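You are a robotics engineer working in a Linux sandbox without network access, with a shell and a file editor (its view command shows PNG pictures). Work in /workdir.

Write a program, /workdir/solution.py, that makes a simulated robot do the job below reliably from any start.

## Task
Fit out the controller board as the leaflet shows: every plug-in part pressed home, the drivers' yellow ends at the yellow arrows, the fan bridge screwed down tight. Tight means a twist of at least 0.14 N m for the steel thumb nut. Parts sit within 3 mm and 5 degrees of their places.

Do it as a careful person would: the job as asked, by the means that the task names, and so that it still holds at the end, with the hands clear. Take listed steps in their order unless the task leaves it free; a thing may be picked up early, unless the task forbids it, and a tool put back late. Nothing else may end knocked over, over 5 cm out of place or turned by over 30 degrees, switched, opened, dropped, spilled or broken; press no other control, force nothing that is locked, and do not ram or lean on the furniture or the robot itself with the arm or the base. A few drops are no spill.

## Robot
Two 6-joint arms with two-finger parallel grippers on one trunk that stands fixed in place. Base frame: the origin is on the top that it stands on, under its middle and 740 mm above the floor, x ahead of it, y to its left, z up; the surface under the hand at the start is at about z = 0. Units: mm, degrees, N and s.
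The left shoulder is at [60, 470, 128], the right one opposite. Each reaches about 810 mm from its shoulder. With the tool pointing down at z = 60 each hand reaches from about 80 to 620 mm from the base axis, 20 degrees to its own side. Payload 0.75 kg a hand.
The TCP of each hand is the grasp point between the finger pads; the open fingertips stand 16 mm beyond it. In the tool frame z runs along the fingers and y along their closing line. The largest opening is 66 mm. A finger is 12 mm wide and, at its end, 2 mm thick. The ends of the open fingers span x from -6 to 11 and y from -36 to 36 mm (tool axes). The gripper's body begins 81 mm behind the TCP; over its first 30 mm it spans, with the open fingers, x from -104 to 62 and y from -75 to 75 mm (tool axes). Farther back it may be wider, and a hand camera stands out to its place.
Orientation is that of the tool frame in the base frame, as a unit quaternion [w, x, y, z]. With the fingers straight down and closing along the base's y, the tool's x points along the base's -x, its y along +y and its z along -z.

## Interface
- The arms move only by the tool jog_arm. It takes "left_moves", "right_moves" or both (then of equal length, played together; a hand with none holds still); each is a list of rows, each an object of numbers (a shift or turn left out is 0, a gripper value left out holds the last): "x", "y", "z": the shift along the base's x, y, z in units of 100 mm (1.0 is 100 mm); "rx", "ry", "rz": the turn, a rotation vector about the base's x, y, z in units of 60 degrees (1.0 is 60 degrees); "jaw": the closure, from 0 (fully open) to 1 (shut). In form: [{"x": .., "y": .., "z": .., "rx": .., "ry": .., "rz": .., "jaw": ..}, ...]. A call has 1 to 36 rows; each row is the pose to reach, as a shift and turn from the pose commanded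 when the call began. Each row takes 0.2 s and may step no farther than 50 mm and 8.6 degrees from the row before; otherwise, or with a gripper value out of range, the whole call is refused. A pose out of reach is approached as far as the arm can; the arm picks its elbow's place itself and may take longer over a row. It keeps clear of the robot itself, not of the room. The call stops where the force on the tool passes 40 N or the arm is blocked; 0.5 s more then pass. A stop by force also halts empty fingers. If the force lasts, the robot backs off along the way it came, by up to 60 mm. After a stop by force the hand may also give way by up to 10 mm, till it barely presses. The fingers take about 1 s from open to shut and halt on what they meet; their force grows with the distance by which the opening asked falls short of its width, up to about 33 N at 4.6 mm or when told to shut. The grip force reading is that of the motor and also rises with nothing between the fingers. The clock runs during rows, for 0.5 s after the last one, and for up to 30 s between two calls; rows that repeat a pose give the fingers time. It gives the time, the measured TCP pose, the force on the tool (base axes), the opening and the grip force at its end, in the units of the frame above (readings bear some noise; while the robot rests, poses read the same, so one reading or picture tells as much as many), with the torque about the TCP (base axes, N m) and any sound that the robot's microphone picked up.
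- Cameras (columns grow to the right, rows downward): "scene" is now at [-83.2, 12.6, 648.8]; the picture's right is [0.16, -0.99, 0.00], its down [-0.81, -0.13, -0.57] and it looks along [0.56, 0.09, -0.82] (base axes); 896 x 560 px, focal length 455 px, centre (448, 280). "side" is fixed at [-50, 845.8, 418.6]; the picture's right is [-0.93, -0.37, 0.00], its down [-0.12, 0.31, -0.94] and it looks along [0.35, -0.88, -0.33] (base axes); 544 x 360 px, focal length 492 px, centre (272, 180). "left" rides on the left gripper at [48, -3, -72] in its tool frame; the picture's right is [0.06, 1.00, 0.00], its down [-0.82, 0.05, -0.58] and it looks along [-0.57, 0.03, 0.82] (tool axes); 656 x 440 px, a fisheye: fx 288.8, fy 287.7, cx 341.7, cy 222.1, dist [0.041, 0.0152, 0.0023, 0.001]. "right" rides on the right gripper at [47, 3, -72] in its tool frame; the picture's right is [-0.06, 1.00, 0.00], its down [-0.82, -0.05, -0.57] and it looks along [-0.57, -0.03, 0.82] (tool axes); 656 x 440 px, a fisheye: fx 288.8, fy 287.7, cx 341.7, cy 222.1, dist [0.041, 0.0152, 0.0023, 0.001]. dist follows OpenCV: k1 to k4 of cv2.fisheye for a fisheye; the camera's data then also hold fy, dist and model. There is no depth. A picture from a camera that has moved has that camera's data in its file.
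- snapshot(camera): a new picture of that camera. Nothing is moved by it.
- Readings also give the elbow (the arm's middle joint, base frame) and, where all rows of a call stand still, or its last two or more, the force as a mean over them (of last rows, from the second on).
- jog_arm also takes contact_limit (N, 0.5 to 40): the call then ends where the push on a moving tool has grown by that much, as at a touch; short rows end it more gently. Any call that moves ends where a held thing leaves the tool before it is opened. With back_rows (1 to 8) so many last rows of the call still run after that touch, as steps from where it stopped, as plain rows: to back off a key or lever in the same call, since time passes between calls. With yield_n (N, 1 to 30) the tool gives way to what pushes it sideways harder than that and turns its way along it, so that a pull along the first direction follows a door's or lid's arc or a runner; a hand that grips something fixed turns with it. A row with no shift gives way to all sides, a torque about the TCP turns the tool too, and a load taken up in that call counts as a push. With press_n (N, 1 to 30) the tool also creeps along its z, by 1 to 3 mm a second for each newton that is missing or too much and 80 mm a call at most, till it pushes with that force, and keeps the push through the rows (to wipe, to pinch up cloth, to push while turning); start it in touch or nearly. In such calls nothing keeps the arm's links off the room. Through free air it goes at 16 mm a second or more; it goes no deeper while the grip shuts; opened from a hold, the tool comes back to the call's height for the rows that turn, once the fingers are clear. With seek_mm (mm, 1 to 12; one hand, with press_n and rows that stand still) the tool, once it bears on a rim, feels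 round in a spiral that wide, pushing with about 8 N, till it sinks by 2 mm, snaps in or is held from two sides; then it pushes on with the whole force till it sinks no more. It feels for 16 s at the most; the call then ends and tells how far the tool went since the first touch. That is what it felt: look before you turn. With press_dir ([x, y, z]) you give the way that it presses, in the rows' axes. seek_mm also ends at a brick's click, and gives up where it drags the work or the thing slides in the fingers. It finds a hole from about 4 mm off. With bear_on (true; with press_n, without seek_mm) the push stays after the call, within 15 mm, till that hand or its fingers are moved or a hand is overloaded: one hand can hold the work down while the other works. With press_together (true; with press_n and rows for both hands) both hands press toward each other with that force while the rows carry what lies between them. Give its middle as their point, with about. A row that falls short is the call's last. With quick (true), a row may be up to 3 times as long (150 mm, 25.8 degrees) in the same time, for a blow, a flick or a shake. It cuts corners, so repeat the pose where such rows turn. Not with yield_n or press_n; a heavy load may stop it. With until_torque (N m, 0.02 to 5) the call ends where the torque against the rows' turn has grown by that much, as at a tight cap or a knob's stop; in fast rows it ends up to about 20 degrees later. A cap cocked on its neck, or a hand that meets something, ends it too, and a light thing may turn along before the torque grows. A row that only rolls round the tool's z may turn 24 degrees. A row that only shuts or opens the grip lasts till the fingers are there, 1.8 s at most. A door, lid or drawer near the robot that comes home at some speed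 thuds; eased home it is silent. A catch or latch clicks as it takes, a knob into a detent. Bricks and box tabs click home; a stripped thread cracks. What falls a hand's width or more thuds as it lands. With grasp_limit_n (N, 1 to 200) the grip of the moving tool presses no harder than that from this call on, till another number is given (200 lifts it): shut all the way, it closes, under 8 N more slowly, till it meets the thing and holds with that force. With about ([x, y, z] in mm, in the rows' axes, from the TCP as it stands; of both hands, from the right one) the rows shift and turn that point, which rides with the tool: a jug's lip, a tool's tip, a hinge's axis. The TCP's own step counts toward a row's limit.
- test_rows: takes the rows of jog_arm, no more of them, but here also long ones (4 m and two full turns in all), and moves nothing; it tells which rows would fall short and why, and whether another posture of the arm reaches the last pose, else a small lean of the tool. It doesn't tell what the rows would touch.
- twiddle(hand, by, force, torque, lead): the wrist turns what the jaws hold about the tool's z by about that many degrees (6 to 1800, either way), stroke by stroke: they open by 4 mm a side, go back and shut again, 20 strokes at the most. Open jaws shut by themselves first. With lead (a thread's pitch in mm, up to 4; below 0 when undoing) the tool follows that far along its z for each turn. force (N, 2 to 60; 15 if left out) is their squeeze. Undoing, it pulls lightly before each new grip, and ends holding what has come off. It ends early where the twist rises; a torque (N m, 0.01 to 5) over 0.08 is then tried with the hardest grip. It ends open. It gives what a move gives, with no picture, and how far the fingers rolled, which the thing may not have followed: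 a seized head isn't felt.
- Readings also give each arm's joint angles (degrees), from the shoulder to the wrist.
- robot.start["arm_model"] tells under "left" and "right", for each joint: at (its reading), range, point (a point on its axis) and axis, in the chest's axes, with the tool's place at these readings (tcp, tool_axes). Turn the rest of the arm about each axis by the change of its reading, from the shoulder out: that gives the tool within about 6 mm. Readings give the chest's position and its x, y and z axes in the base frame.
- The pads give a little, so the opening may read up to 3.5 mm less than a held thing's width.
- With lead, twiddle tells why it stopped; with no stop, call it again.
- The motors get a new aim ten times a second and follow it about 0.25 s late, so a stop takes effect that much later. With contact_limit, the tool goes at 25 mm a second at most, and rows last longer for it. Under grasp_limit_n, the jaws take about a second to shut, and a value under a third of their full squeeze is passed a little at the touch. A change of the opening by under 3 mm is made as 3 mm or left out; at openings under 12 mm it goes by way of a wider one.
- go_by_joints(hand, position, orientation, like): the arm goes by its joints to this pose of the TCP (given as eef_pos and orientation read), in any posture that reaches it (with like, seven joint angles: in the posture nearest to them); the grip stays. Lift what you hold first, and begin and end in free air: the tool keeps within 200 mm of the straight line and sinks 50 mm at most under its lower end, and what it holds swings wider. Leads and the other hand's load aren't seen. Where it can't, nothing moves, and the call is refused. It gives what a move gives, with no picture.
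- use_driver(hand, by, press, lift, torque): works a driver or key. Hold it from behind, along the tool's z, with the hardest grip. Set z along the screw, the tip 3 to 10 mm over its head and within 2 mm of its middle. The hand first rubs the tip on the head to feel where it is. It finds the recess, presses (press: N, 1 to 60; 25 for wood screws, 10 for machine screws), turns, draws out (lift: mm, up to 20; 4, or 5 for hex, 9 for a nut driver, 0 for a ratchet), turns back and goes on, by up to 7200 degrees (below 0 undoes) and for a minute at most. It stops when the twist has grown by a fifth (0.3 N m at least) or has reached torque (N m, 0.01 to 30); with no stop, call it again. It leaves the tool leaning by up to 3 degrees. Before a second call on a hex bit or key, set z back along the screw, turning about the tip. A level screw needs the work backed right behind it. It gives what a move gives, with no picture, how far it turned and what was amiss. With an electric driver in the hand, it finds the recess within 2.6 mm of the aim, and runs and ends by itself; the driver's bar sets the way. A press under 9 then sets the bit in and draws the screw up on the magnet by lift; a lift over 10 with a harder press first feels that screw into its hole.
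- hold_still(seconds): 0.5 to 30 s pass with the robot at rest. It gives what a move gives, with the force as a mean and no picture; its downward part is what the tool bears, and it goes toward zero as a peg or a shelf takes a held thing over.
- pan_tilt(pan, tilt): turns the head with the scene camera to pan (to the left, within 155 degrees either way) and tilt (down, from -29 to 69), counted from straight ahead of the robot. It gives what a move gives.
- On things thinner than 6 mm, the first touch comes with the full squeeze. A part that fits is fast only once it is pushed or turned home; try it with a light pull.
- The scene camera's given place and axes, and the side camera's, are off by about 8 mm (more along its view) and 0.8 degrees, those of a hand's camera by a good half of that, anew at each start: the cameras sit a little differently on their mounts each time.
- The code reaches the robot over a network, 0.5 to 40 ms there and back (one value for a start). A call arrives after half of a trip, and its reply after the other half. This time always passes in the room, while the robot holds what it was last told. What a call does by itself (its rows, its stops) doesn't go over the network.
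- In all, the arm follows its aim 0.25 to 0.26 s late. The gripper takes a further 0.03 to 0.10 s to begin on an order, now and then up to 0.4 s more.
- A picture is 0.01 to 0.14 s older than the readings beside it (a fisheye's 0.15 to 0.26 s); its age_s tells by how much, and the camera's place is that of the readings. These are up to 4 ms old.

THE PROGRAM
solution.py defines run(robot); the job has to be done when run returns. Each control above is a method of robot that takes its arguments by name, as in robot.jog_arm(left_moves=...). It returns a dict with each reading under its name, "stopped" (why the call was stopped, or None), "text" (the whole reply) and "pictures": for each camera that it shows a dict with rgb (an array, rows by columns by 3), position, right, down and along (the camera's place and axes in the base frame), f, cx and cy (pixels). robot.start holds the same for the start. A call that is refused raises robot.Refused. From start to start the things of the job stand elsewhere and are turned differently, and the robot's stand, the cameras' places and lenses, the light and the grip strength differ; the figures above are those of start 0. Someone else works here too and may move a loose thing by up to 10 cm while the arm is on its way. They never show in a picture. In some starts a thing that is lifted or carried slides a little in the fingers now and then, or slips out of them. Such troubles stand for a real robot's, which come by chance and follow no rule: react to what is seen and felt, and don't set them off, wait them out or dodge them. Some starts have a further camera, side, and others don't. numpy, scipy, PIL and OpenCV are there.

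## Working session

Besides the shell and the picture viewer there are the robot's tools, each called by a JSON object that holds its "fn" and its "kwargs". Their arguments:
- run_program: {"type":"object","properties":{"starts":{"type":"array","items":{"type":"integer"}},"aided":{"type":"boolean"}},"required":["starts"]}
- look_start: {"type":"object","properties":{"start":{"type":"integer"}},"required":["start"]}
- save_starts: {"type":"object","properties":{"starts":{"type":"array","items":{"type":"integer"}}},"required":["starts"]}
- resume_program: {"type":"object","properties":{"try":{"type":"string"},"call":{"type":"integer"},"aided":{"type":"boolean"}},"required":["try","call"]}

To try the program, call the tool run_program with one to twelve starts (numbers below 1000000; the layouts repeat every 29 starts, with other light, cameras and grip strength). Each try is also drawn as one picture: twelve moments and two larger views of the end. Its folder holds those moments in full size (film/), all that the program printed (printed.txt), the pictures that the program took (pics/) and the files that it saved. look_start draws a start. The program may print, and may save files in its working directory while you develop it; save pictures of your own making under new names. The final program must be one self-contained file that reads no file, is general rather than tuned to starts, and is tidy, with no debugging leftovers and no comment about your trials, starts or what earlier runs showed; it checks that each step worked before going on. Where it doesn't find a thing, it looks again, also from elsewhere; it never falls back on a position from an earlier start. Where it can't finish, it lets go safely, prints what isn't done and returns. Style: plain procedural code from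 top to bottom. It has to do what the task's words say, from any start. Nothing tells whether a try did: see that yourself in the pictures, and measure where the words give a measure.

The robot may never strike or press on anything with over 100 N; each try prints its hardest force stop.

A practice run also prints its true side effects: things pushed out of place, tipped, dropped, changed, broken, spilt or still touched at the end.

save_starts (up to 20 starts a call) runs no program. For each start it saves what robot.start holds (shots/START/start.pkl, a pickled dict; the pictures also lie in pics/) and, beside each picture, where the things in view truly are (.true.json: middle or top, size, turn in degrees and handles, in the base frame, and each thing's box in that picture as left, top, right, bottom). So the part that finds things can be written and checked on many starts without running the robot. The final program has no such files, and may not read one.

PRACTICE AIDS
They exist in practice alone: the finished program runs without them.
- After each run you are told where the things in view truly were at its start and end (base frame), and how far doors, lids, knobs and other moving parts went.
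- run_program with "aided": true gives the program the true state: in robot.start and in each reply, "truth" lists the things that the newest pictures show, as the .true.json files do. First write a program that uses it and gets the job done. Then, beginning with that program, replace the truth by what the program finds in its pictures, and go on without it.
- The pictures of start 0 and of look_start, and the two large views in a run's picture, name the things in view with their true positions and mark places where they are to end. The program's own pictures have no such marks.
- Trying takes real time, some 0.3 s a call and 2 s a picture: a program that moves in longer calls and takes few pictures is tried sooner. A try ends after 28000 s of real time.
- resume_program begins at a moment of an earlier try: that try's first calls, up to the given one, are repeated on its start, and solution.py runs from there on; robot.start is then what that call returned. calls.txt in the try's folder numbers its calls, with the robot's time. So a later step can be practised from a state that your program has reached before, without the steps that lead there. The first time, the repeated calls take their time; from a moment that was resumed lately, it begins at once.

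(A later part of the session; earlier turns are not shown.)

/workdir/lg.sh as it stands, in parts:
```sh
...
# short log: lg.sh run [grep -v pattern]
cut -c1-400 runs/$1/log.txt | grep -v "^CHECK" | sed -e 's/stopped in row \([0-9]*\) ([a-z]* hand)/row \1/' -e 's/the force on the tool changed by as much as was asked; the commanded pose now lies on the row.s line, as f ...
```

{"fn": "run_program", "kwargs": {"starts": [9,10,11,12,13,14,15,16,17,18,19,20], "aided": true}}

```text
start 9: the program ran to its end; ended at 636 s after 487 calls; force stops 0; side effects: none; picture: runs/030_start9/film.png
truly, at the start (base frame, mm): fan bridge middle [462.0, 158.0, 23.0], turned -85.0 degrees; stepper driver middle [290.0, 374.0, 18.0], turned -90.0 degrees; stepper driver middle [286.0, 287.0, 10.0], turned -90.0 degrees; stepper driver middle [365.0, 353.0, 14.0], turned -46.0 degrees; stepper driver middle [428.0, 303.0, 12.0], turned 12.0 degrees; red fuse middle [295.0, -25.0, 9.0], turned 85.0 degrees; blue fuse middle [481.0, -52.0, 3.0], turned -76.0 degrees; grey relay middle [375.0, 232.0, 8.0], turned -164.0 degrees; memory stick middle [275.0, -25.0, 28.0], turned -96.0 degrees; green terminal plug middle [345.0, 35.0, 12.0], turned 1.0 degrees; orange terminal plug middle [135.0, -76.0, 6.0], turned -134.0 degrees; black terminal plug middle [325.0, -97.0, 5.0], turned -164.0 degrees; steel thumb nut middle [140.0, 343.0, 7.0], turned 107.0 degrees; steel thumb nut middle [163.0, 289.0, 7.0], turned -104.0 degrees; driver holder middle [290.0, 348.0, 6.0], turned -90.0 degrees; red scrap tray middle [295.0, 472.0, 12.0], turned -90.0 degrees
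truly, at the end (base frame, mm): fan bridge middle [462.0, 158.0, 23.0], turned -86.0 degrees; stepper driver middle [290.0, 374.0, 18.0], turned -90.0 degrees; stepper driver middle [286.0, 287.0, 10.0], turned -90.0 degrees; stepper driver middle [365.0, 353.0, 14.0], turned -46.0 degrees; stepper driver middle [428.0, 303.0, 12.0], turned 12.0 degrees; red fuse middle [295.0, -23.0, 9.0], turned 84.0 degrees; blue fuse middle [481.0, -52.0, 3.0], turned -76.0 degrees; grey relay middle [279.0, 148.0, 31.0], turned -90.0 degrees; memory stick middle [279.0, 100.0, 35.0], turned -91.0 degrees; green terminal plug middle [346.0, 36.0, 12.0], turned 0.0 degrees; orange terminal plug middle [135.0, -76.0, 6.0], turned -134.0 degrees; black terminal plug middle [325.0, -97.0, 5.0], turned -164.0 degrees; steel thumb nut middle [140.0, 343.0, 7.0], turned 107.0 degrees; steel thumb nut middle [163.0, 289.0, 7.0], turned -104.0 degrees; driver holder middle [290.0, 348.0, 6.0], turned -90.0 degrees; red scrap tray middle [295.0, 472.0, 12.0], turned -90.0 degrees
11

start 10: the program ran to its end; ended at 548 s after 431 calls; force stops 0; side effects: none; picture: runs/030_start10/film.png
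truly, at the start (base frame, mm): fan bridge middle [381.0, 166.0, 14.0], turned -89.0 degrees; stepper driver middle [250.0, 360.0, 14.0], turned -116.0 degrees; stepper driver middle [258.0, 318.0, 14.0], turned -170.0 degrees; stepper driver middle [340.0, 374.0, 18.0], turned -90.0 degrees; stepper driver middle [361.0, 282.0, 8.0], turned 90.0 degrees; red fuse middle [75.0, 264.0, 3.0], turned 91.0 degrees; blue fuse middle [422.0, 6.0, 3.0], turned -95.0 degrees; grey relay middle [206.0, -13.0, 14.0], turned 21.0 degrees; memory stick middle [268.0, -34.0, 28.0], turned -90.0 degrees; green terminal plug middle [163.0, 46.0, 6.0], turned 115.0 degrees; orange terminal plug middle [109.0, 21.0, 6.0], turned -89.0 degrees; black terminal plug middle [319.0, -3.0, 11.0], turned -3.0 degrees; steel thumb nut middle [440.0, 279.0, 7.0], turned 101.0 degrees; steel thumb nut middle [124.0, 134.0, 7.0], turned -8.0 degrees; black thumb nut middle [280.0, 630.0, 94.0], turned -90.0 degrees; extruder cover middle [280.0, 620.0, 84.0], turned -90.0 degrees
truly, at the end (base frame, mm): fan bridge middle [381.0, 166.0, 14.0], turned -89.0 degrees; stepper driver middle [250.0, 360.0, 14.0], turned -116.0 degrees; stepper driver middle [258.0, 318.0, 14.0], turned -170.0 degrees; stepper driver middle [340.0, 374.0, 18.0], turned -90.0 degrees; stepper driver middle [361.0, 282.0, 8.0], turned 90.0 degrees; red fuse middle [75.0, 264.0, 3.0], turned 91.0 degrees; blue fuse middle [422.0, 6.0, 3.0], turned -95.0 degrees; grey relay middle [279.0, 148.0, 31.0], turned 91.0 degrees; memory stick middle [279.0, 100.0, 35.0], turned -91.0 degrees; green terminal plug middle [163.0, 46.0, 6.0], turned 115.0 degrees; orange terminal plug middle [109.0, 21.0, 6.0], turned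 -89.0 degrees; black terminal plug middle [318.0, -3.0, 11.0], turned -2.0 degrees; steel thumb nut middle [440.0, 279.0, 7.0], turned 101.0 degrees; steel thumb nut middle [124.0, 134.0, 7.0], turned -8.0 degrees; driver holder middle [290.0, 348.0, 6.0], turned -90.0 degrees; red scrap tray middle [295.0, 472.0, 12.0], turned -90.0 degrees
11

start 11: the program ran to its end; ended at 633 s after 467 calls; force stops 0; side effects: none; picture: runs/030_start11/film.png
truly, at the start (base frame, mm): fan bridge middle [423.0, 192.0, 23.0], turned -92.0 degrees; stepper driver middle [86.0, 278.0, 12.0], turned 112.0 degrees; stepper driver middle [228.0, 304.0, 14.0], turned -140.0 degrees; stepper driver middle [340.0, 374.0, 18.0], turned -90.0 degrees; stepper driver middle [340.0, 322.0, 18.0], turned -90.0 degrees; red fuse middle [235.0, 40.0, 3.0], turned 12.0 degrees; blue fuse middle [187.0, 89.0, 3.0], turned -61.0 degrees; grey relay middle [92.0, 181.0, 8.0], turned -4.0 degrees; memory stick middle [194.0, -69.0, 28.0], turned -96.0 degrees; green terminal plug middle [318.0, 46.0, 6.0], turned 13.0 degrees; orange terminal plug middle [238.0, -74.0, 18.0], turned -96.0 degrees; black terminal plug middle [385.0, 65.0, 5.0], turned -100.0 degrees; steel thumb nut middle [362.0, 129.0, 7.0], turned 178.0 degrees; steel thumb nut middle [102.0, 303.0, 7.0], turned -123.0 degrees; black thumb nut middle [280.0, 630.0, 94.0], turned -90.0 degrees; red scrap tray middle [295.0, 472.0, 12.0], turned -90.0 degrees
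truly, at the end (base frame, mm): fan bridge middle [423.0, 192.0, 23.0], turned -92.0 degrees; stepper driver middle [86.0, 278.0, 12.0], turned 112.0 degrees; stepper driver middle [228.0, 304.0, 14.0], turned -140.0 degrees; stepper driver middle [340.0, 374.0, 18.0], turned -90.0 degrees; stepper driver middle [340.0, 322.0, 18.0], turned -90.0 degrees; red fuse middle [235.0, 40.0, 3.0], turned 12.0 degrees; blue fuse middle [187.0, 89.0, 3.0], turned -61.0 degrees; grey relay middle [279.0, 148.0, 31.0], turned 90.0 degrees; memory stick middle [279.0, 100.0, 35.0], turned -91.0 degrees; green terminal plug middle [318.0, 46.0, 6.0], turned 13.0 degrees; orange terminal plug middle [238.0, -74.0, 18.0], turned -96.0 degrees; black terminal plug middle [385.0, 65.0, 5.0], turned -100.0 degrees; steel thumb nut middle [362.0, 129.0, 7.0], turned 178.0 degrees; steel thumb nut middle [102.0, 303.0, 7.0], turned -123.0 degrees; driver holder middle [290.0, 348.0, 6.0], turned -90.0 degrees; red scrap tray middle [295.0, 472.0, 12.0], turned -90.0 degrees
11

start 12: the program ran to its end; ended at 498 s after 382 calls; force stops 0; side effects: none; picture: runs/030_start12/film.png
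truly, at the start (base frame, mm): fan bridge middle [402.0, 143.0, 23.0], turned 118.0 degrees; stepper driver middle [296.0, 370.0, 18.0], turned -91.0 degrees; stepper driver middle [242.0, 296.0, 14.0], turned 51.0 degrees; stepper driver middle [346.0, 346.0, 14.0], turned -176.0 degrees; stepper driver middle [332.0, 292.0, 14.0], turned 157.0 degrees; red fuse middle [181.0, 71.0, 3.0], turned -86.0 degrees; blue fuse middle [209.0, -62.0, 5.0], turned 0.0 degrees; grey relay middle [92.0, 98.0, 8.0], turned -25.0 degrees; memory stick middle [268.0, -34.0, 28.0], turned -90.0 degrees; green terminal plug middle [243.0, -13.0, 12.0], turned 51.0 degrees; orange terminal plug middle [166.0, 13.0, 6.0], turned -42.0 degrees; black terminal plug middle [444.0, 10.0, 5.0], turned -105.0 degrees; steel thumb nut middle [398.0, 340.0, 9.0], turned -95.0 degrees; steel thumb nut middle [430.0, 294.0, 7.0], turned 158.0 degrees; red scrap tray middle [295.0, 472.0, 12.0], turned -90.0 degrees; driver holder middle [296.0, 344.0, 6.0], turned -91.0 degrees
truly, at the end (base frame, mm): fan bridge middle [402.0, 143.0, 23.0], turned 118.0 degrees; stepper driver middle [296.0, 370.0, 18.0], turned -91.0 degrees; stepper driver middle [242.0, 296.0, 14.0], turned 51.0 degrees; stepper driver middle [346.0, 346.0, 14.0], turned -176.0 degrees; stepper driver middle [332.0, 292.0, 14.0], turned 157.0 degrees; red fuse middle [181.0, 71.0, 3.0], turned -86.0 degrees; blue fuse middle [209.0, -62.0, 5.0], turned 0.0 degrees; grey relay middle [279.0, 148.0, 31.0], turned 91.0 degrees; memory stick middle [279.0, 100.0, 35.0], turned -89.0 degrees; green terminal plug middle [242.0, -12.0, 12.0], turned 51.0 degrees; orange terminal plug middle [166.0, 13.0, 6.0], turned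 -42.0 degrees; black terminal plug middle [444.0, 10.0, 5.0], turned -105.0 degrees; steel thumb nut middle [398.0, 340.0, 9.0], turned -95.0 degrees; steel thumb nut middle [430.0, 294.0, 7.0], turned 158.0 degrees; driver holder middle [296.0, 344.0, 6.0], turned -91.0 degrees; red scrap tray middle [295.0, 472.0, 12.0], turned -90.0 degrees
11

start 13: the program ran to its end; ended at 645 s after 507 calls; force stops 0; side effects: none; picture: runs/030_start13/film.png
truly, at the start (base frame, mm): fan bridge middle [444.0, 195.0, 23.0], turned -92.0 degrees; stepper driver middle [240.0, 380.0, 14.0], turned -142.0 degrees; stepper driver middle [237.0, 307.0, 14.0], turned 156.0 degrees; stepper driver middle [351.0, 374.0, 18.0], turned -89.0 degrees; stepper driver middle [395.0, 320.0, 11.0], turned 0.0 degrees; red fuse middle [456.0, 38.0, 3.0], turned 13.0 degrees; blue fuse middle [143.0, 169.0, 3.0], turned -164.0 degrees; grey relay middle [451.0, -20.0, 8.0], turned -143.0 degrees; memory stick middle [268.0, -34.0, 28.0], turned -90.0 degrees; green terminal plug middle [181.0, 81.0, 6.0], turned 102.0 degrees; orange terminal plug middle [239.0, -64.0, 10.0], turned -51.0 degrees; black terminal plug middle [357.0, 35.0, 11.0], turned 9.0 degrees; steel thumb nut middle [451.0, 327.0, 7.0], turned 104.0 degrees; steel thumb nut middle [95.0, 125.0, 7.0], turned -145.0 degrees; black thumb nut middle [280.0, 630.0, 94.0], turned -90.0 degrees; red scrap tray middle [295.0, 472.0, 12.0], turned -90.0 degrees
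truly, at the end (base frame, mm): fan bridge middle [444.0, 195.0, 23.0], turned -92.0 degrees; stepper driver middle [240.0, 380.0, 14.0], turned -142.0 degrees; stepper driver middle [237.0, 307.0, 14.0], turned 156.0 degrees; stepper driver middle [351.0, 374.0, 18.0], turned -89.0 degrees; stepper driver middle [395.0, 320.0, 11.0], turned 0.0 degrees; red fuse middle [456.0, 38.0, 3.0], turned 13.0 degrees; blue fuse middle [143.0, 169.0, 3.0], turned -164.0 degrees; grey relay middle [279.0, 148.0, 31.0], turned 91.0 degrees; memory stick middle [279.0, 100.0, 35.0], turned -92.0 degrees; green terminal plug middle [181.0, 81.0, 6.0], turned 102.0 degrees; orange terminal plug middle [240.0, -64.0, 9.0], turned -56.0 degrees; black terminal plug middle [358.0, 35.0, 11.0], turned 10.0 degrees; steel thumb nut middle [451.0, 327.0, 7.0], turned 104.0 degrees; steel thumb nut middle [95.0, 125.0, 7.0], turned -145.0 degrees; driver holder middle [301.0, 347.0, 6.0], turned -89.0 degrees; red scrap tray middle [295.0, 472.0, 12.0], turned -90.0 degrees
11

start 14: the program ran to its end; ended at 510 s after 369 calls; force stops 0; side effects: none; picture: runs/030_start14/film.png
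truly, at the start (base frame, mm): fan bridge middle [395.0, 97.0, 21.0], turned 79.0 degrees; stepper driver middle [242.0, 349.0, 8.0], turned -70.0 degrees; stepper driver middle [215.0, 353.0, 12.0], turned 33.0 degrees; stepper driver middle [363.0, 327.0, 14.0], turned -72.0 degrees; stepper driver middle [379.0, 287.0, 11.0], turned -108.0 degrees; red fuse middle [365.0, -76.0, 3.0], turned -8.0 degrees; blue fuse middle [348.0, -46.0, 9.0], turned -156.0 degrees; grey relay middle [157.0, 88.0, 8.0], turned -162.0 degrees; memory stick middle [268.0, -34.0, 28.0], turned -90.0 degrees; green terminal plug middle [288.0, 57.0, 6.0], turned -178.0 degrees; orange terminal plug middle [183.0, -95.0, 6.0], turned -14.0 degrees; black terminal plug middle [251.0, -99.0, 5.0], turned 18.0 degrees; steel thumb nut middle [135.0, 184.0, 7.0], turned 12.0 degrees; steel thumb nut middle [280.0, 352.0, 13.0], turned 96.0 degrees; plug holder middle [290.0, -8.0, 8.0], turned -90.0 degrees; yellow towel middle [247.0, -194.0, 19.0], its own corners [[304.0, -247.0, 1.0], [344.0, -173.0, 1.0], [125.0, -161.0, 1.0], [178.0, -324.0, 1.0]], 27% lying open
truly, at the end (base frame, mm): fan bridge middle [395.0, 97.0, 21.0], turned 79.0 degrees; stepper driver middle [242.0, 349.0, 8.0], turned -70.0 degrees; stepper driver middle [215.0, 353.0, 12.0], turned 33.0 degrees; stepper driver middle [363.0, 327.0, 14.0], turned -72.0 degrees; stepper driver middle [417.0, 257.0, 8.0], turned 5.0 degrees; red fuse middle [365.0, -76.0, 3.0], turned -8.0 degrees; blue fuse middle [348.0, -46.0, 9.0], turned -157.0 degrees; grey relay middle [279.0, 148.0, 31.0], turned -89.0 degrees; memory stick middle [279.0, 100.0, 35.0], turned -91.0 degrees; green terminal plug middle [288.0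, 57.0, 6.0], turned -178.0 degrees; orange terminal plug middle [183.0, -95.0, 6.0], turned -14.0 degrees; black terminal plug middle [251.0, -99.0, 5.0], turned 18.0 degrees; steel thumb nut middle [135.0, 184.0, 7.0], turned 12.0 degrees; steel thumb nut middle [280.0, 352.0, 13.0], turned 96.0 degrees; driver holder middle [337.0, 347.0, 6.0], turned -91.0 degrees; red scrap tray middle [295.0, 472.0, 12.0], turned -90.0 degrees
11

start 15: the program ran to its end; ended at 514 s after 406 calls; force stops 0; side effects: none; picture: runs/030_start15/film.png
truly, at the start (base frame, mm): fan bridge middle [374.0, 166.0, 22.0], turned 84.0 degrees; stepper driver middle [309.0, 363.0, 14.0], turned 84.0 degrees; stepper driver middle [290.0, 322.0, 18.0], turned -90.0 degrees; stepper driver middle [363.0, 394.0, 14.0], turned -120.0 degrees; stepper driver middle [340.0, 322.0, 18.0], turned -90.0 degrees; red fuse middle [28.0, 73.0, 3.0], turned -28.0 degrees; blue fuse middle [133.0, 194.0, 3.0], turned 123.0 degrees; grey relay middle [350.0, -97.0, 8.0], turned -66.0 degrees; memory stick middle [298.0, -22.0, 28.0], turned -90.0 degrees; green terminal plug middle [280.0, 12.0, 12.0], turned 129.0 degrees; orange terminal plug middle [267.0, -83.0, 6.0], turned -141.0 degrees; black terminal plug middle [372.0, -36.0, 11.0], turned 28.0 degrees; steel thumb nut middle [196.0, 181.0, 9.0], turned -105.0 degrees; steel thumb nut middle [441.0, 300.0, 7.0], turned -104.0 degrees; driver holder middle [290.0, 348.0, 6.0], turned -90.0 degrees; yellow towel middle [247.0, -194.0, 19.0], its own corners [[304.0, -247.0, 1.0], [344.0, -173.0, 1.0], [125.0, -161.0, 1.0], [178.0, -324.0, 1.0]], 27% lying open
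truly, at the end (base frame, mm): fan bridge middle [374.0, 166.0, 22.0], turned 84.0 degrees; stepper driver middle [309.0, 363.0, 14.0], turned 84.0 degrees; stepper driver middle [290.0, 322.0, 18.0], turned -90.0 degrees; stepper driver middle [363.0, 394.0, 14.0], turned -120.0 degrees; stepper driver middle [340.0, 322.0, 18.0], turned -90.0 degrees; red fuse middle [28.0, 73.0, 3.0], turned -28.0 degrees; blue fuse middle [133.0, 194.0, 3.0], turned 123.0 degrees; grey relay middle [279.0, 148.0, 31.0], turned 90.0 degrees; memory stick middle [279.0, 100.0, 35.0], turned -90.0 degrees; green terminal plug middle [281.0, 14.0, 12.0], turned 129.0 degrees; orange terminal plug middle [267.0, -83.0, 6.0], turned -141.0 degrees; black terminal plug middle [372.0, -34.0, 11.0], turned 26.0 degrees; steel thumb nut middle [196.0, 181.0, 9.0], turned -105.0 degrees; steel thumb nut middle [441.0, 300.0, 7.0], turned -104.0 degrees; driver holder middle [290.0, 348.0, 6.0], turned -90.0 degrees; red scrap tray middle [295.0, 472.0, 12.0], turned -90.0 degrees
11

start 16: the program ran to its end; ended at 520 s after 404 calls; force stops 0; side effects: none; picture: runs/030_start16/film.png
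truly, at the start (base frame, mm): fan bridge middle [393.0, 214.0, 22.0], turned -68.0 degrees; stepper driver middle [297.0, 378.0, 18.0], turned -88.0 degrees; stepper driver middle [95.0, 266.0, 12.0], turned 146.0 degrees; stepper driver middle [347.0, 380.0, 18.0], turned -88.0 degrees; stepper driver middle [348.0, 328.0, 18.0], turned -88.0 degrees; red fuse middle [175.0, 308.0, 3.0], turned -61.0 degrees; blue fuse middle [160.0, 199.0, 3.0], turned 50.0 degrees; grey relay middle [165.0, 119.0, 8.0], turned 85.0 degrees; memory stick middle [234.0, -18.0, 28.0], turned -95.0 degrees; green terminal plug middle [164.0, 14.0, 9.0], turned -24.0 degrees; orange terminal plug middle [201.0, -100.0, 6.0], turned -26.0 degrees; black terminal plug middle [322.0, 1.0, 18.0], turned -95.0 degrees; steel thumb nut middle [417.0, 417.0, 7.0], turned -82.0 degrees; steel thumb nut middle [202.0, 190.0, 7.0], turned -48.0 degrees; driver holder middle [298.0, 352.0, 6.0], turned -88.0 degrees; yellow towel middle [247.0, -194.0, 19.0], its own corners [[304.0, -247.0, 1.0], [344.0, -173.0, 1.0], [125.0, -161.0, 1.0], [178.0, -324.0, 1.0]], 27% lying open
truly, at the end (base frame, mm): fan bridge middle [393.0, 214.0, 22.0], turned -68.0 degrees; stepper driver middle [297.0, 378.0, 18.0], turned -88.0 degrees; stepper driver middle [95.0, 266.0, 12.0], turned 146.0 degrees; stepper driver middle [347.0, 380.0, 18.0], turned -88.0 degrees; stepper driver middle [348.0, 328.0, 18.0], turned -88.0 degrees; red fuse middle [175.0, 308.0, 3.0], turned -61.0 degrees; blue fuse middle [160.0, 199.0, 3.0], turned 50.0 degrees; grey relay middle [279.0, 148.0, 31.0], turned 90.0 degrees; memory stick middle [279.0, 100.0, 35.0], turned -90.0 degrees; green terminal plug middle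 [114.0, 83.0, 6.0], turned 45.0 degrees; orange terminal plug middle [201.0, -100.0, 6.0], turned -26.0 degrees; black terminal plug middle [323.0, 1.0, 18.0], turned -94.0 degrees; steel thumb nut middle [417.0, 417.0, 7.0], turned -82.0 degrees; steel thumb nut middle [202.0, 190.0, 7.0], turned -48.0 degrees; driver holder middle [298.0, 352.0, 6.0], turned -88.0 degrees; red scrap tray middle [295.0, 472.0, 12.0], turned -90.0 degrees
11

start 17: the program ran to its end; ended at 651 s after 486 calls; force stops 0; side effects: none; picture: runs/030_start17/film.png
truly, at the start (base frame, mm): fan bridge middle [442.0, 135.0, 23.0], turned -87.0 degrees; stepper driver middle [271.0, 356.0, 14.0], turned 7.0 degrees; stepper driver middle [210.0, 290.0, 11.0], turned -113.0 degrees; stepper driver middle [340.0, 374.0, 18.0], turned -90.0 degrees; stepper driver middle [340.0, 322.0, 18.0], turned -90.0 degrees; red fuse middle [456.0, -30.0, 3.0], turned 93.0 degrees; blue fuse middle [375.0, -58.0, 3.0], turned -146.0 degrees; grey relay middle [371.0, 183.0, 11.0], turned 138.0 degrees; memory stick middle [204.0, -37.0, 28.0], turned -99.0 degrees; green terminal plug middle [256.0, 8.0, 18.0], turned -99.0 degrees; orange terminal plug middle [180.0, -10.0, 12.0], turned 99.0 degrees; black terminal plug middle [402.0, -8.0, 5.0], turned -72.0 degrees; steel thumb nut middle [100.0, 254.0, 7.0], turned 111.0 degrees; steel thumb nut middle [413.0, 262.0, 7.0], turned -81.0 degrees; black thumb nut middle [280.0, 630.0, 94.0], turned -90.0 degrees; extruder cover middle [280.0, 620.0, 84.0], turned -90.0 degrees
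truly, at the end (base frame, mm): fan bridge middle [442.0, 135.0, 23.0], turned -87.0 degrees; stepper driver middle [271.0, 356.0, 14.0], turned 7.0 degrees; stepper driver middle [210.0, 290.0, 11.0], turned -113.0 degrees; stepper driver middle [340.0, 374.0, 18.0], turned -90.0 degrees; stepper driver middle [340.0, 322.0, 18.0], turned -90.0 degrees; red fuse middle [456.0, -30.0, 3.0], turned 93.0 degrees; blue fuse middle [375.0, -58.0, 3.0], turned -146.0 degrees; grey relay middle [279.0, 148.0, 31.0], turned -89.0 degrees; memory stick middle [279.0, 100.0, 35.0], turned -92.0 degrees; green terminal plug middle [255.0, 8.0, 18.0], turned -99.0 degrees; orange terminal plug middle [180.0, -9.0, 12.0], turned 99.0 degrees; black terminal plug middle [402.0, -8.0, 5.0], turned -72.0 degrees; steel thumb nut middle [100.0, 254.0, 7.0], turned 111.0 degrees; steel thumb nut middle [413.0, 262.0, 7.0], turned -81.0 degrees; driver holder middle [290.0, 348.0, 6.0], turned -90.0 degrees; red scrap tray middle [295.0, 472.0, 12.0], turned -90.0 degrees
11

start 18: the program ran to its end; ended at 643 s after 483 calls; force stops 0; side effects: none; picture: runs/030_start18/film.png
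truly, at the start (base frame, mm): fan bridge middle [467.0, 187.0, 23.0], turned -90.0 degrees; stepper driver middle [203.0, 348.0, 8.0], turned -16.0 degrees; stepper driver middle [302.0, 326.0, 18.0], turned -92.0 degrees; stepper driver middle [333.0, 348.0, 14.0], turned 109.0 degrees; stepper driver middle [341.0, 293.0, 11.0], turned -105.0 degrees; red fuse middle [163.0, 135.0, 3.0], turned 45.0 degrees; blue fuse middle [108.0, -7.0, 3.0], turned 116.0 degrees; grey relay middle [468.0, 4.0, 8.0], turned -91.0 degrees; memory stick middle [268.0, -34.0, 28.0], turned -90.0 degrees; green terminal plug middle [304.0, 56.0, 7.0], turned -27.0 degrees; orange terminal plug middle [249.0, 13.0, 12.0], turned -15.0 degrees; black terminal plug middle [416.0, -21.0, 5.0], turned -179.0 degrees; steel thumb nut middle [464.0, 329.0, 7.0], turned -114.0 degrees; steel thumb nut middle [95.0, 101.0, 7.0], turned 57.0 degrees; black thumb nut middle [280.0, 630.0, 94.0], turned -90.0 degrees; extruder cover middle [280.0, 620.0, 84.0], turned -90.0 degrees
truly, at the end (base frame, mm): fan bridge middle [467.0, 187.0, 23.0], turned -90.0 degrees; stepper driver middle [203.0, 348.0, 8.0], turned -16.0 degrees; stepper driver middle [302.0, 326.0, 18.0], turned -92.0 degrees; stepper driver middle [333.0, 348.0, 14.0], turned 109.0 degrees; stepper driver middle [341.0, 293.0, 11.0], turned -105.0 degrees; red fuse middle [163.0, 135.0, 3.0], turned 45.0 degrees; blue fuse middle [108.0, -7.0, 3.0], turned 116.0 degrees; grey relay middle [279.0, 148.0, 31.0], turned -89.0 degrees; memory stick middle [279.0, 100.0, 35.0], turned -92.0 degrees; green terminal plug middle [304.0, 56.0, 8.0], turned -26.0 degrees; orange terminal plug middle [249.0, 15.0, 12.0],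 turned -15.0 degrees; black terminal plug middle [416.0, -21.0, 5.0], turned -179.0 degrees; steel thumb nut middle [464.0, 329.0, 7.0], turned -114.0 degrees; steel thumb nut middle [95.0, 101.0, 7.0], turned 57.0 degrees; driver holder middle [302.0, 352.0, 6.0], turned -92.0 degrees; red scrap tray middle [295.0, 472.0, 12.0], turned -90.0 degrees
11

start 19: the program ran to its end; ended at 493 s after 386 calls; force stops 0; side effects: none; picture: runs/030_start19/film.png
truly, at the start (base frame, mm): fan bridge middle [418.0, 165.0, 23.0], turned -90.0 degrees; stepper driver middle [214.0, 354.0, 12.0], turned -162.0 degrees; stepper driver middle [268.0, 348.0, 14.0], turned 43.0 degrees; stepper driver middle [353.0, 374.0, 18.0], turned -83.0 degrees; stepper driver middle [335.0, 285.0, 10.0], turned -83.0 degrees; red fuse middle [96.0, 228.0, 3.0], turned 32.0 degrees; blue fuse middle [408.0, 20.0, 3.0], turned 174.0 degrees; grey relay middle [308.0, 52.0, 11.0], turned 112.0 degrees; memory stick middle [268.0, -34.0, 28.0], turned -90.0 degrees; green terminal plug middle [312.0, 18.0, 18.0], turned -90.0 degrees; orange terminal plug middle [160.0, 80.0, 6.0], turned 67.0 degrees; black terminal plug middle [343.0, 27.0, 11.0], turned -1.0 degrees; steel thumb nut middle [94.0, 94.0, 7.0], turned 150.0 degrees; steel thumb nut middle [366.0, 222.0, 7.0], turned -96.0 degrees; driver holder middle [306.0, 343.0, 6.0], turned -83.0 degrees; red scrap tray middle [295.0, 472.0, 12.0], turned -90.0 degrees
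truly, at the end (base frame, mm): fan bridge middle [418.0, 165.0, 23.0], turned -90.0 degrees; stepper driver middle [214.0, 354.0, 12.0], turned -162.0 degrees; stepper driver middle [268.0, 348.0, 14.0], turned 43.0 degrees; stepper driver middle [353.0, 374.0, 18.0], turned -83.0 degrees; stepper driver middle [335.0, 285.0, 10.0], turned -83.0 degrees; red fuse middle [96.0, 228.0, 3.0], turned 32.0 degrees; blue fuse middle [408.0, 20.0, 3.0], turned 174.0 degrees; grey relay middle [279.0, 148.0, 31.0], turned -91.0 degrees; memory stick middle [279.0, 100.0, 35.0], turned -90.0 degrees; green terminal plug middle [313.0, 19.0, 18.0], turned -90.0 degrees; orange terminal plug middle [160.0, 80.0, 6.0], turned 67.0 degrees; black terminal plug middle [345.0, 28.0, 11.0], turned -1.0 degrees; steel thumb nut middle [94.0, 94.0, 7.0], turned 150.0 degrees; steel thumb nut middle [366.0, 222.0, 7.0], turned -96.0 degrees; driver holder middle [306.0, 343.0, 6.0], turned -83.0 degrees; red scrap tray middle [295.0, 472.0, 12.0], turned -90.0 degrees
11

start 20: the program ran to its end; ended at 606 s after 438 calls; force stops 0; side effects: none; picture: runs/030_start20/film.png
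truly, at the start (base frame, mm): fan bridge middle [425.0, 170.0, 23.0], turned -90.0 degrees; stepper driver middle [252.0, 385.0, 14.0], turned -34.0 degrees; stepper driver middle [290.0, 322.0, 18.0], turned -90.0 degrees; stepper driver middle [371.0, 384.0, 14.0], turned -180.0 degrees; stepper driver middle [426.0, 330.0, 12.0], turned 113.0 degrees; red fuse middle [90.0, 226.0, 3.0], turned 179.0 degrees; blue fuse middle [132.0, 110.0, 3.0], turned -51.0 degrees; grey relay middle [379.0, 159.0, 10.0], turned -107.0 degrees; memory stick middle [257.0, -41.0, 28.0], turned -88.0 degrees; green terminal plug middle [299.0, 12.0, 18.0], turned -88.0 degrees; orange terminal plug middle [421.0, -7.0, 6.0], turned 23.0 degrees; black terminal plug middle [350.0, 51.0, 6.0], turned 117.0 degrees; steel thumb nut middle [267.0, 279.0, 9.0], turned -74.0 degrees; steel thumb nut middle [230.0, 279.0, 9.0], turned -13.0 degrees; driver holder middle [290.0, 348.0, 6.0], turned -90.0 degrees; red scrap tray middle [295.0, 472.0, 12.0], turned -90.0 degrees
truly, at the end (base frame, mm): fan bridge middle [426.0, 173.0, 23.0], turned -91.0 degrees; stepper driver middle [252.0, 385.0, 14.0], turned -34.0 degrees; stepper driver middle [290.0, 322.0, 18.0], turned -90.0 degrees; stepper driver middle [371.0, 384.0, 14.0], turned -180.0 degrees; stepper driver middle [426.0, 330.0, 12.0], turned 113.0 degrees; red fuse middle [90.0, 226.0, 3.0], turned 179.0 degrees; blue fuse middle [132.0, 110.0, 3.0], turned -51.0 degrees; grey relay middle [279.0, 148.0, 31.0], turned 91.0 degrees; memory stick middle [279.0, 100.0, 35.0], turned -92.0 degrees; green terminal plug middle [299.0, 13.0, 18.0], turned -88.0 degrees; orange terminal plug middle [421.0, -7.0, 6.0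], turned 23.0 degrees; black terminal plug middle [350.0, 51.0, 6.0], turned 117.0 degrees; steel thumb nut middle [267.0, 279.0, 9.0], turned -74.0 degrees; steel thumb nut middle [230.0, 279.0, 9.0], turned -13.0 degrees; driver holder middle [290.0, 348.0, 6.0], turned -90.0 degrees; red scrap tray middle [295.0, 472.0, 12.0], turned -90.0 degrees
11
```

```bash
cd /workdir; for s in 9 10 11 12 13 14 15 16 17 18 19 20; do echo "== $s"; grep "LOST\|EXC\|failed\|no plan\|no way\|SLIP\|REFUSED\|search near\|stopped" runs/030_start$s/log.txt | cut -c1-150; grep "inspect" runs/030_start$s/log.txt | grep -v " ok #" | sed 's/  */ /g' | cut -d' ' -f3- | cut -c1-140; done
```

```text
== 9
109/81/56 LOST relay [382. 237.   8.] 
REFUSED go_by_joints it found no way there; nothing moved
534/410/129 lift failed 6.9 
541/414/129 take failed 
relay trust -0.01 met 0.14 true [408.0, 154.0, 8.0] yaw -162.0 tilt 90, off [-63.7 68.7 13. ] tilt 155 #2
== 10
298/237/72 handover failed 
== 11
146/111/57 LOST relay [ 87. 177.   8.] 
490/366/120 stop left stopped in row 10 (left hand): it sank and bears again, or is held from two sides; the commanded pose is now the measured one [-
relay trust -0.06 met 0.02 true [160.0, 239.0, 8.0] yaw -3.0 tilt 90, off [-64.1 -60.1 7.9] tilt 178 #5
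== 12
REFUSED go_by_joints it found no way there; nothing moved
== 13
281/228/71 take failed 
315/255/75 lift failed 21.8 
322/259/75 take failed 
357/286/79 lift failed 21.8 
364/290/79 take failed 
620/483/103 stop left stopped in row 10 (left hand): it sank and bears again, or is held from two sides; the commanded pose is now the measured one [-
== 14
145/114/60 LOST driver [386. 296.  11.] 
241/193/72 LOST nut [242. 176.   6.] 
REFUSED go_by_joints it found no way there; nothing moved
driver trust -0.07 met 0.06 true [387.0, 282.0, 10.0] yaw -100.0 tilt 96, off [-2.7 16.8 -0. ] tilt 111 #5
nut trust 0.03 met 0.55 true [135.0, 184.0, 7.0] yaw 12.0 tilt 0, off [ 99.3 -17. -0.9] tilt 179 #13
== 15
287/228/75 take failed 
== 16
112/89/48 LOST green plug [169.  16.   9.] 
green plug trust -0.04 met 0.10 true [114.0, 83.0, 6.0] yaw 45.0 tilt 90, off [ 54.8 -63.6 5.4] tilt 177 #3
== 17
REFUSED go_by_joints it found no way there; nothing moved
307/238/71 handover failed 
REFUSED go_by_joints it found no way there; nothing moved
506/379/88 take failed 
545/407/92 take failed 
relay trust 0.32 met 0.66 true [172.0, 95.0, 19.0] yaw 60.0 tilt 179, off [ 1.5 -0.3 -2.8] tilt 180 #20
== 18
313/244/90 handover failed 
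508/382/106 take failed 
531/399/110 take failed 
614/457/116 stop left stopped in row 10 (left hand): it sank and bears again, or is held from two sides; the commanded pose is now the measured one [-
== 19
REFUSED go_by_joints it found no way there; nothing moved
== 20
437/320/87 lift failed 6.7 
443/324/87 take failed 
482/352/92 take failed 
```

```bash
cd /workdir && cat > ins.py <<'E'
import sys,re,glob
def nums(s): return [float(x) for x in re.findall(r'-?\d+\.?\d*(?:e-?\d+)?',s)]
for f in sorted(glob.glob('/workdir/runs/%s_start*/log.txt'%sys.argv[1])):
    kind='';line=''
    for l in open(f):
        p=l.split(' ',1)[1].strip() if ' ' in l else ''
        if p.startswith('=== task'): kind=' '.join(p.split()[3:])
        if len(sys.argv)>2 and not re.search(sys.argv[2],kind): continue
        if p.startswith('goal slant'):
            if line: print(line)
            line='%s %-6s s%s'%(f.split('start')[1].split('/')[0],kind[:6],p.split()[2])
        elif p.startswith('lowered'): n=nums(p); line+=' L(%.1f,%.1f,%.1f)'%tuple(n[1:4])
        elif p.startswith('nudged'): n=nums(p); line+=' N%.1f'%n[2]
        elif p.startswith('looked'): n=nums(p); line+=' S(%.1f,%.1f,%.1f)'%tuple(n[:3])
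        elif p.startswith('push '): n=nums(p); line+=' %.1f@%.0f'%(n[3],n[6])
        elif p.startswith('lifted'): line+=' LIFT'
        elif p.startswith('left true'): line+=' left z%s t%s'%(nums(p)[2],nums(p)[4])
        elif p.startswith('eased'): line+=' P'
        elif p.startswith('SEAT'): n=nums(p); line+=' SEAT up%.1f t%.0f'%(n[2],n[3])
    print(line)
E
python3 ins.py 030
```

```text
10 relay  s1 L(-0.0,0.8,7.0) N5.5 3.7@18 3.0@22 -0.6@31 -0.8@29 -1.2@30 -1.3@28 left z31.0 t0.0 SEAT up-0.1 t1
10 memory s2 L(0.8,-0.1,7.7) N7.0 4.1@18 0.4@15 -0.1@28 -0.4@31 -0.4@29 left z35.0 t1.0 SEAT up-0.0 t1
11 relay  s1 L(-0.6,-1.8,6.2) N6.0 S(0.5,-0.9,3.7) 1.9@20 0.9@21 0.6@20 -2.0@37 left z31.0 t1.0 SEAT up0.0 t1
11 memory s1 L(0.8,-0.1,10.1) N9.8 S(-0.4,-0.6,5.7) 4.6@20 1.5@23 1.2@30 1.1@36 left z35.0 t1.0 SEAT up0.1 t1
12 relay  s1 L(-0.7,-0.7,7.3) N7.3 S(0.1,-0.8,3.4) 2.5@20 0.3@20 -1.2@30 -1.2@26 left z31.0 t0.0 SEAT up-0.0 t1
12 memory s2 L(-0.1,-0.5,8.4) N6.9 1.9@13 0.4@23 0.4@26 left z35.0 t0.0 SEAT up0.0 t1
13 relay  s1 L(-0.1,-0.0,5.8) 4.4@18 2.0@20 -0.2@27 -0.3@31 left z31.0 t1.0 SEAT up0.0 t1
13 memory s1 L(0.6,-2.0,8.8) N8.9 S(0.4,-0.3,1.9) 0.3@18 0.2@24 left z35.0 t0.0 SEAT up-0.0 t2
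14 relay  s2 L(0.3,0.2,6.7) N6.7 S(-0.1,-1.1,3.4) 2.1@18 1.7@19 -0.6@27 -0.7@29 -1.0@39 left z31.0 t0.0 SEAT up-0.0 t1
14 memory s1 L(0.1,1.1,7.9) N7.9 S(-0.7,0.6,3.0) -0.8@17 -0.8@23 left z35.0 t1.0 SEAT up0.0 t1
15 relay  s1 L(0.2,-0.2,6.6) N5.6 3.7@17 3.2@21 -1.0@26 -1.2@31 -1.4@32 -1.7@30 -1.8@30 left z31.0 t0.0 SEAT up-0.0 t0
15 memory s1 L(-0.4,0.3,7.4) 1.1@12 0.1@27 0.0@27 left z35.0 t1.0 SEAT up0.1 t1
16 relay  s2 L(-0.1,0.6,5.5) 3.2@21 0.1@19 -0.7@28 -1.3@30 -1.7@31 -2.2@32 left z31.0 t0.0 SEAT up-0.0 t0
16 memory s2 L(0.3,-1.1,8.8) N8.8 S(0.1,-0.4,3.8) 3.8@18 3.6@20 -0.5@27 -0.6@32 left z35.0 t1.0 SEAT up0.0 t1
17 relay  s3 L(0.6,-0.0,7.1) N5.9 4.0@18 3.3@22 -0.2@27 -1.3@29 -1.6@29 -1.7@30 left z31.0 t0.0 SEAT up-0.1 t1
17 memory s2 L(-0.4,-0.3,7.2) 4.3@16 -0.2@16 -1.3@28 -1.4@29 left z35.0 t0.0 SEAT up-0.2 t2
18 relay  s1 L(0.1,0.6,6.7) N5.9 S(-0.0,-1.8,3.0) 2.8@20 2.2@21 -0.2@21 -1.2@29 -2.3@31 -2.7@32 left z31.0 t0.0 SEAT up0.0 t1
18 memory s1 L(0.6,-0.5,8.0) N7.7 S(0.5,-0.5,1.7) 1.7@12 -0.2@22 -0.3@26 left z35.0 t0.0 SEAT up0.1 t1
19 relay  s3 L(0.4,0.5,6.3) N5.2 3.7@21 1.3@19 0.2@30 0.1@33 left z31.0 t1.0 SEAT up0.0 t1
19 memory s0 L(-0.3,-0.1,8.0) N6.9 2.1@12 0.2@19 0.0@30 0.0@29 left z35.0 t0.0 SEAT up0.0 t0
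20 relay  s30 L(0.7,-0.5,6.6) N6.2 S(-1.3,-0.2,3.1) 2.2@21 2.0@26 1.2@32 left z32.0 t3.0 SEAT up1.9 t3 2.6@15 1.8@20 0.9@27 0.7@31 0.5@27 0.5@40 P SEAT up-0.0 t1
20 memory s1 L(0.9,-0.7,7.8) N7.7 S(0.5,0.2,4.5) 3.6@22 3.5@25 -0.2@26 -0.2@29 left z35.0 t0.0 SEAT up-0.0 t1
9 relay  s1 L(0.2,-0.1,5.6) 3.2@21 2.7@21 -0.7@23 -1.0@32 left z31.0 t0.0 SEAT up0.0 t0
9 memory s1 L(-1.1,0.1,7.2) 1.3@12 -0.2@21 -0.2@28 left z35.0 t0.0 SEAT up-0.1 t0
```

```bash
cd /workdir && for s in 9 13 15 17 18 20 10; do echo "== $s"; grep -B7 "take failed\|handover failed" runs/030_start$s/log.txt | grep -v "^CHECK\|^--\|===\|lift failed\|SEAT\|done\|left true\|pushed\|push " | sed 's/  */ /g; s/true.*#/#/; s/fix \[.*\]//' | cut -d' ' -f2- | cut -c1-130; done; grep stock runs/030_start14/log.txt | sed 's/np.float64//g' | cut -c1-900
```

```text
== 9
inspect memory stick trust 0.25 met 0.35 ok #26
plan left worth 2.60 hold 1.00 margin 3.0 slant 0 width 8.0 up [0.01 0. 1. ] 
reach left 11 met 0.81 [ 0.4 -0.2 0.2 0.4 -0.3 -0.2]  #27
reach left 0 met 0.76 [ 0.5 -0.1 0.2 0.4 -0.5 -0.5]  #28
at grip [ 0.52 -0.23 0.06] gap 16.8 F [-0.4, 1.2, 0.1] 
shut 6.9 of 8.0 
take failed 
== 13
inspect relay trust 0.58 met 0.83 ok #15
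plan left aside worth 1.25 hold 1.00 margin 3.0 slant 16 width 23.0 up [ 1. 0.01 -0.01] 
reach left 11 met 0.79 [ 0. -0.1 -0.3 0.3 0.7 0.1]  #16
reach left 0 met 0.67 [ 0.1 -0.3 -0.3 -0.4 -0.2 -0.2]  #17
at grip [ 2.42 -0.73 1.79] gap 32.0 F [-3.9, 5.7, -1.1] 
take failed 
inspect relay trust 0.60 met 0.85 ok #18
plan left aside worth 1.21 hold 1.00 margin 3.0 slant 31 width 23.0 up [-1. -0.01 -0.01] 
reach left 11 met 0.79 [-0. -0.1 -0. 0.4 0.5 -0.2]  #19
reach left 0 met 0.78 [ 0.1 -0.3 -0.1 0.1 0.5 -0.1]  #20
at grip [-0.95 -0.07 -0.54] gap 32.0 F [1.4, -0.8, 0.1] 
shut 21.8 of 23.0 
take failed 
inspect relay trust 0.60 met 0.85 ok #21
plan left aside worth 1.21 hold 1.00 margin 3.0 slant 16 width 23.0 up [-1. -0.01 -0.02] 
reach left 11 met 0.81 [ 0.1 -0.2 -0.4 0.3 0.7 -0. ]  #22
reach left 0 met 0.69 [ 0.2 -0.2 -0.4 -0.2 0. 0. ]  #23
at grip [-0.13 -0.54 0.51] gap 31.8 F [-3.7, 4.3, 0.0] 
shut 21.8 of 23.0 
take failed 
== 15
inspect relay trust 0.43 met 0.68 ok #15
plan right worth 2.21 hold 1.00 margin 3.0 slant 14 width 23.0 up [ 1. -0.01 -0.01] 
reach right 11 met 0.57 [ 0.2 0.1 -0.3 0.1 -0. 0.6]  #16
reach right 0 met 0.56 [ 0.1 0. -0.3 0.4 -0. 0.4]  #17
at grip [-1.21 0.85 -2.91] gap 31.9 F [3.8, 3.4, 0.4] 
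take failed 
== 17
reach right 0 met 0.51 [-0.5 0.1 0.3 -0. 0.6 0.5]  #17
at grip [ 0.16 0.08 -0.23] gap 29.1 F [1.5, 4.9, -1.2] 
shut 21.9 of 23.0 
go_by_joints it found no way there; nothing moved
meeting [210. -10. 115.] slants 68.0 83.0 worth 1.30 hold 1.00 
held right met 0.57 trust 0.12 gap 21.9 moved [ 1.1 -0. -0.6 1.5 -0.7 0.1] #18
reach left 11 met 0.19 [ 0.1 -0.2 0.5 -0.3 -0. 0.2]  #19
handover failed 
inspect memory stick trust 0.25 met 0.39 ok #28
plan left worth 2.60 hold 1.00 margin 3.0 slant 0 width 8.0 up [-0. 0. 1.] 
reach left 11 met 0.93 [-0.1 0. 0.5 -0.5 -0.3 -0.7]  #29
reach left 0 met 0.76 [ 0.1 0.1 0.8 -0.4 -0.9 -0.3]  #30
at grip [ 1.28 -1.22 3.91] gap 16.9 F [0.9, -6.3, 0.2] 
take failed 
inspect memory stick trust 0.25 met 0.42 ok #31
plan left worth 2.60 hold 1.00 margin 3.0 slant 1 width 8.0 up [0. 0.01 1. ] 
reach left 11 met 0.41 [ 0.1 -0.1 0.5 0.6 -0.1 0.4]  #32
reach left 0 met 0.51 [-0. 0.1 1. 1.2 -0.6 0.5]  #33
at grip [-1.43 1.5 3.57] gap 17.3 F [-0.6, 2.5, -0.4] 
take failed 
== 18
plan right worth 1.48 hold 0.94 margin 3.0 slant 31 width 23.0 up [-1. -0.01 -0.01] 
reach right 11 met 0.82 [ 0.6 -0.1 -0.3 -0.3 -0. -0.2]  #16
reach right 0 met 0.73 [ 0.1 -0.1 0.1 -0.6 -0.5 -0.1]  #17
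at grip [-0.16 -0.37 0.11] gap 32.1 F [2.3, 2.8, 0.1] 
shut 21.9 of 23.0 
meeting [210. -10. 115.] slants 41.0 34.0 worth 0.77 hold 1.00 
held right met 0.65 trust 0.23 gap 21.9 moved [-1.4 -0.1 -1. 0.3 2.6 0.1] #18
handover failed 
inspect memory stick trust 0.25 met 0.37 ok #27
plan left worth 2.60 hold 1.00 margin 3.0 slant 0 width 8.0 up [ 0. -0. 1.] 
reach left 11 met 0.59 [ 0.5 -0.2 -0.4 1. -0.4 -0.5]  #28
reach left 0 met 0.65 [ 1. -0. 0.4 0. -1.2 -0.3]  #29
at grip [0.51 0.04 3.21] gap 16.5 F [2.6, -5.7, -0.6] 
take failed 
inspect memory stick trust 0.25 met 0.40 ok #30
plan left worth 2.60 hold 1.00 margin 3.0 slant 0 width 8.0 up [ 0. -0.01 1. ] 
reach left 11 met 0.20 [ 0.1 0.1 0.1 -0.1 0. 0.2]  #31
take failed 
== 20
inspect memory stick trust 0.25 met 0.42 ok #20
plan left worth 2.60 hold 1.00 margin 3.0 slant 0 width 8.0 up [0. 0. 1.] 
reach left 11 met 0.73 [ 0.3 -0. -0.2 0.8 -0.2 -0. ]  #21
reach left 0 met 0.82 [ 0. 0.3 0.3 0.5 -0.3 -0.5]  #22
at grip [0.15 0.23 0.17] gap 17.0 F [-1.4, 4.1, -1.3] 
shut 6.7 of 8.0 
take failed 
inspect memory stick trust 0.25 met 0.40 ok #23
plan left worth 2.60 hold 1.00 margin 3.0 slant 1 width 8.0 up [ 0. -0.01 1. ] 
reach left 11 met 0.35 [ 0.4 0.2 0.3 0.4 -0.6 0.3]  #24
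reach left 0 met 0.46 [ 0.6 0.5 -0. 0. -1.4 1.2]  #25
at grip [-1.63 1.36 2.42] gap 17.3 F [-1.5, 4.4, -1.8] 
take failed 
== 10
at grip [-0.37 0.47 0.49] gap 31.9 F [1.0, 1.8, 0.1] 
shut 22.0 of 23.0 
meeting [280. -10. 115.] slants 61.0 29.0 worth 1.30 hold 1.00 
held right met 0.69 trust 0.40 gap 22.0 moved [-0.1 -0.2 -0.4 -0.9 0.3 1.5] #17
reach left 11 met 0.77 [ 0.2 -0.6 0.1 0.1 0.4 0.7]  #18
reach left 0 met 0.60 [-0.2 0.7 1.1 -0.3 0.4 0.2]  #19
at grip [ 0.58 -2.4 1.89] gap 21.1 F [-0.6, 1.5, -0.1] 
handover failed 
56/62/51 stock [('red fuse', (0.64), 'ok'), ('green plug', (0.49), 'ok'), ('relay', (0.45), 'ok'), ('driver', (0.4), 'ok'), ('driver', (0.4), 'ok'), ('orange plug', (0.37), 'ok'), ('driver', (0.33), 'ok'), ('nut', (0.56), 'ok'), ('black plug', (0.45), 'ok'), ('blue fuse', (0.42), 'ok'), ('memory stick', 0.25, 'ok'), ('nut', (0.04), 'true [135.0, 184.0, 7.0] yaw 12.0 tilt 0, off [ 99.5 -17.2  -1. ] tilt 176')] 
```

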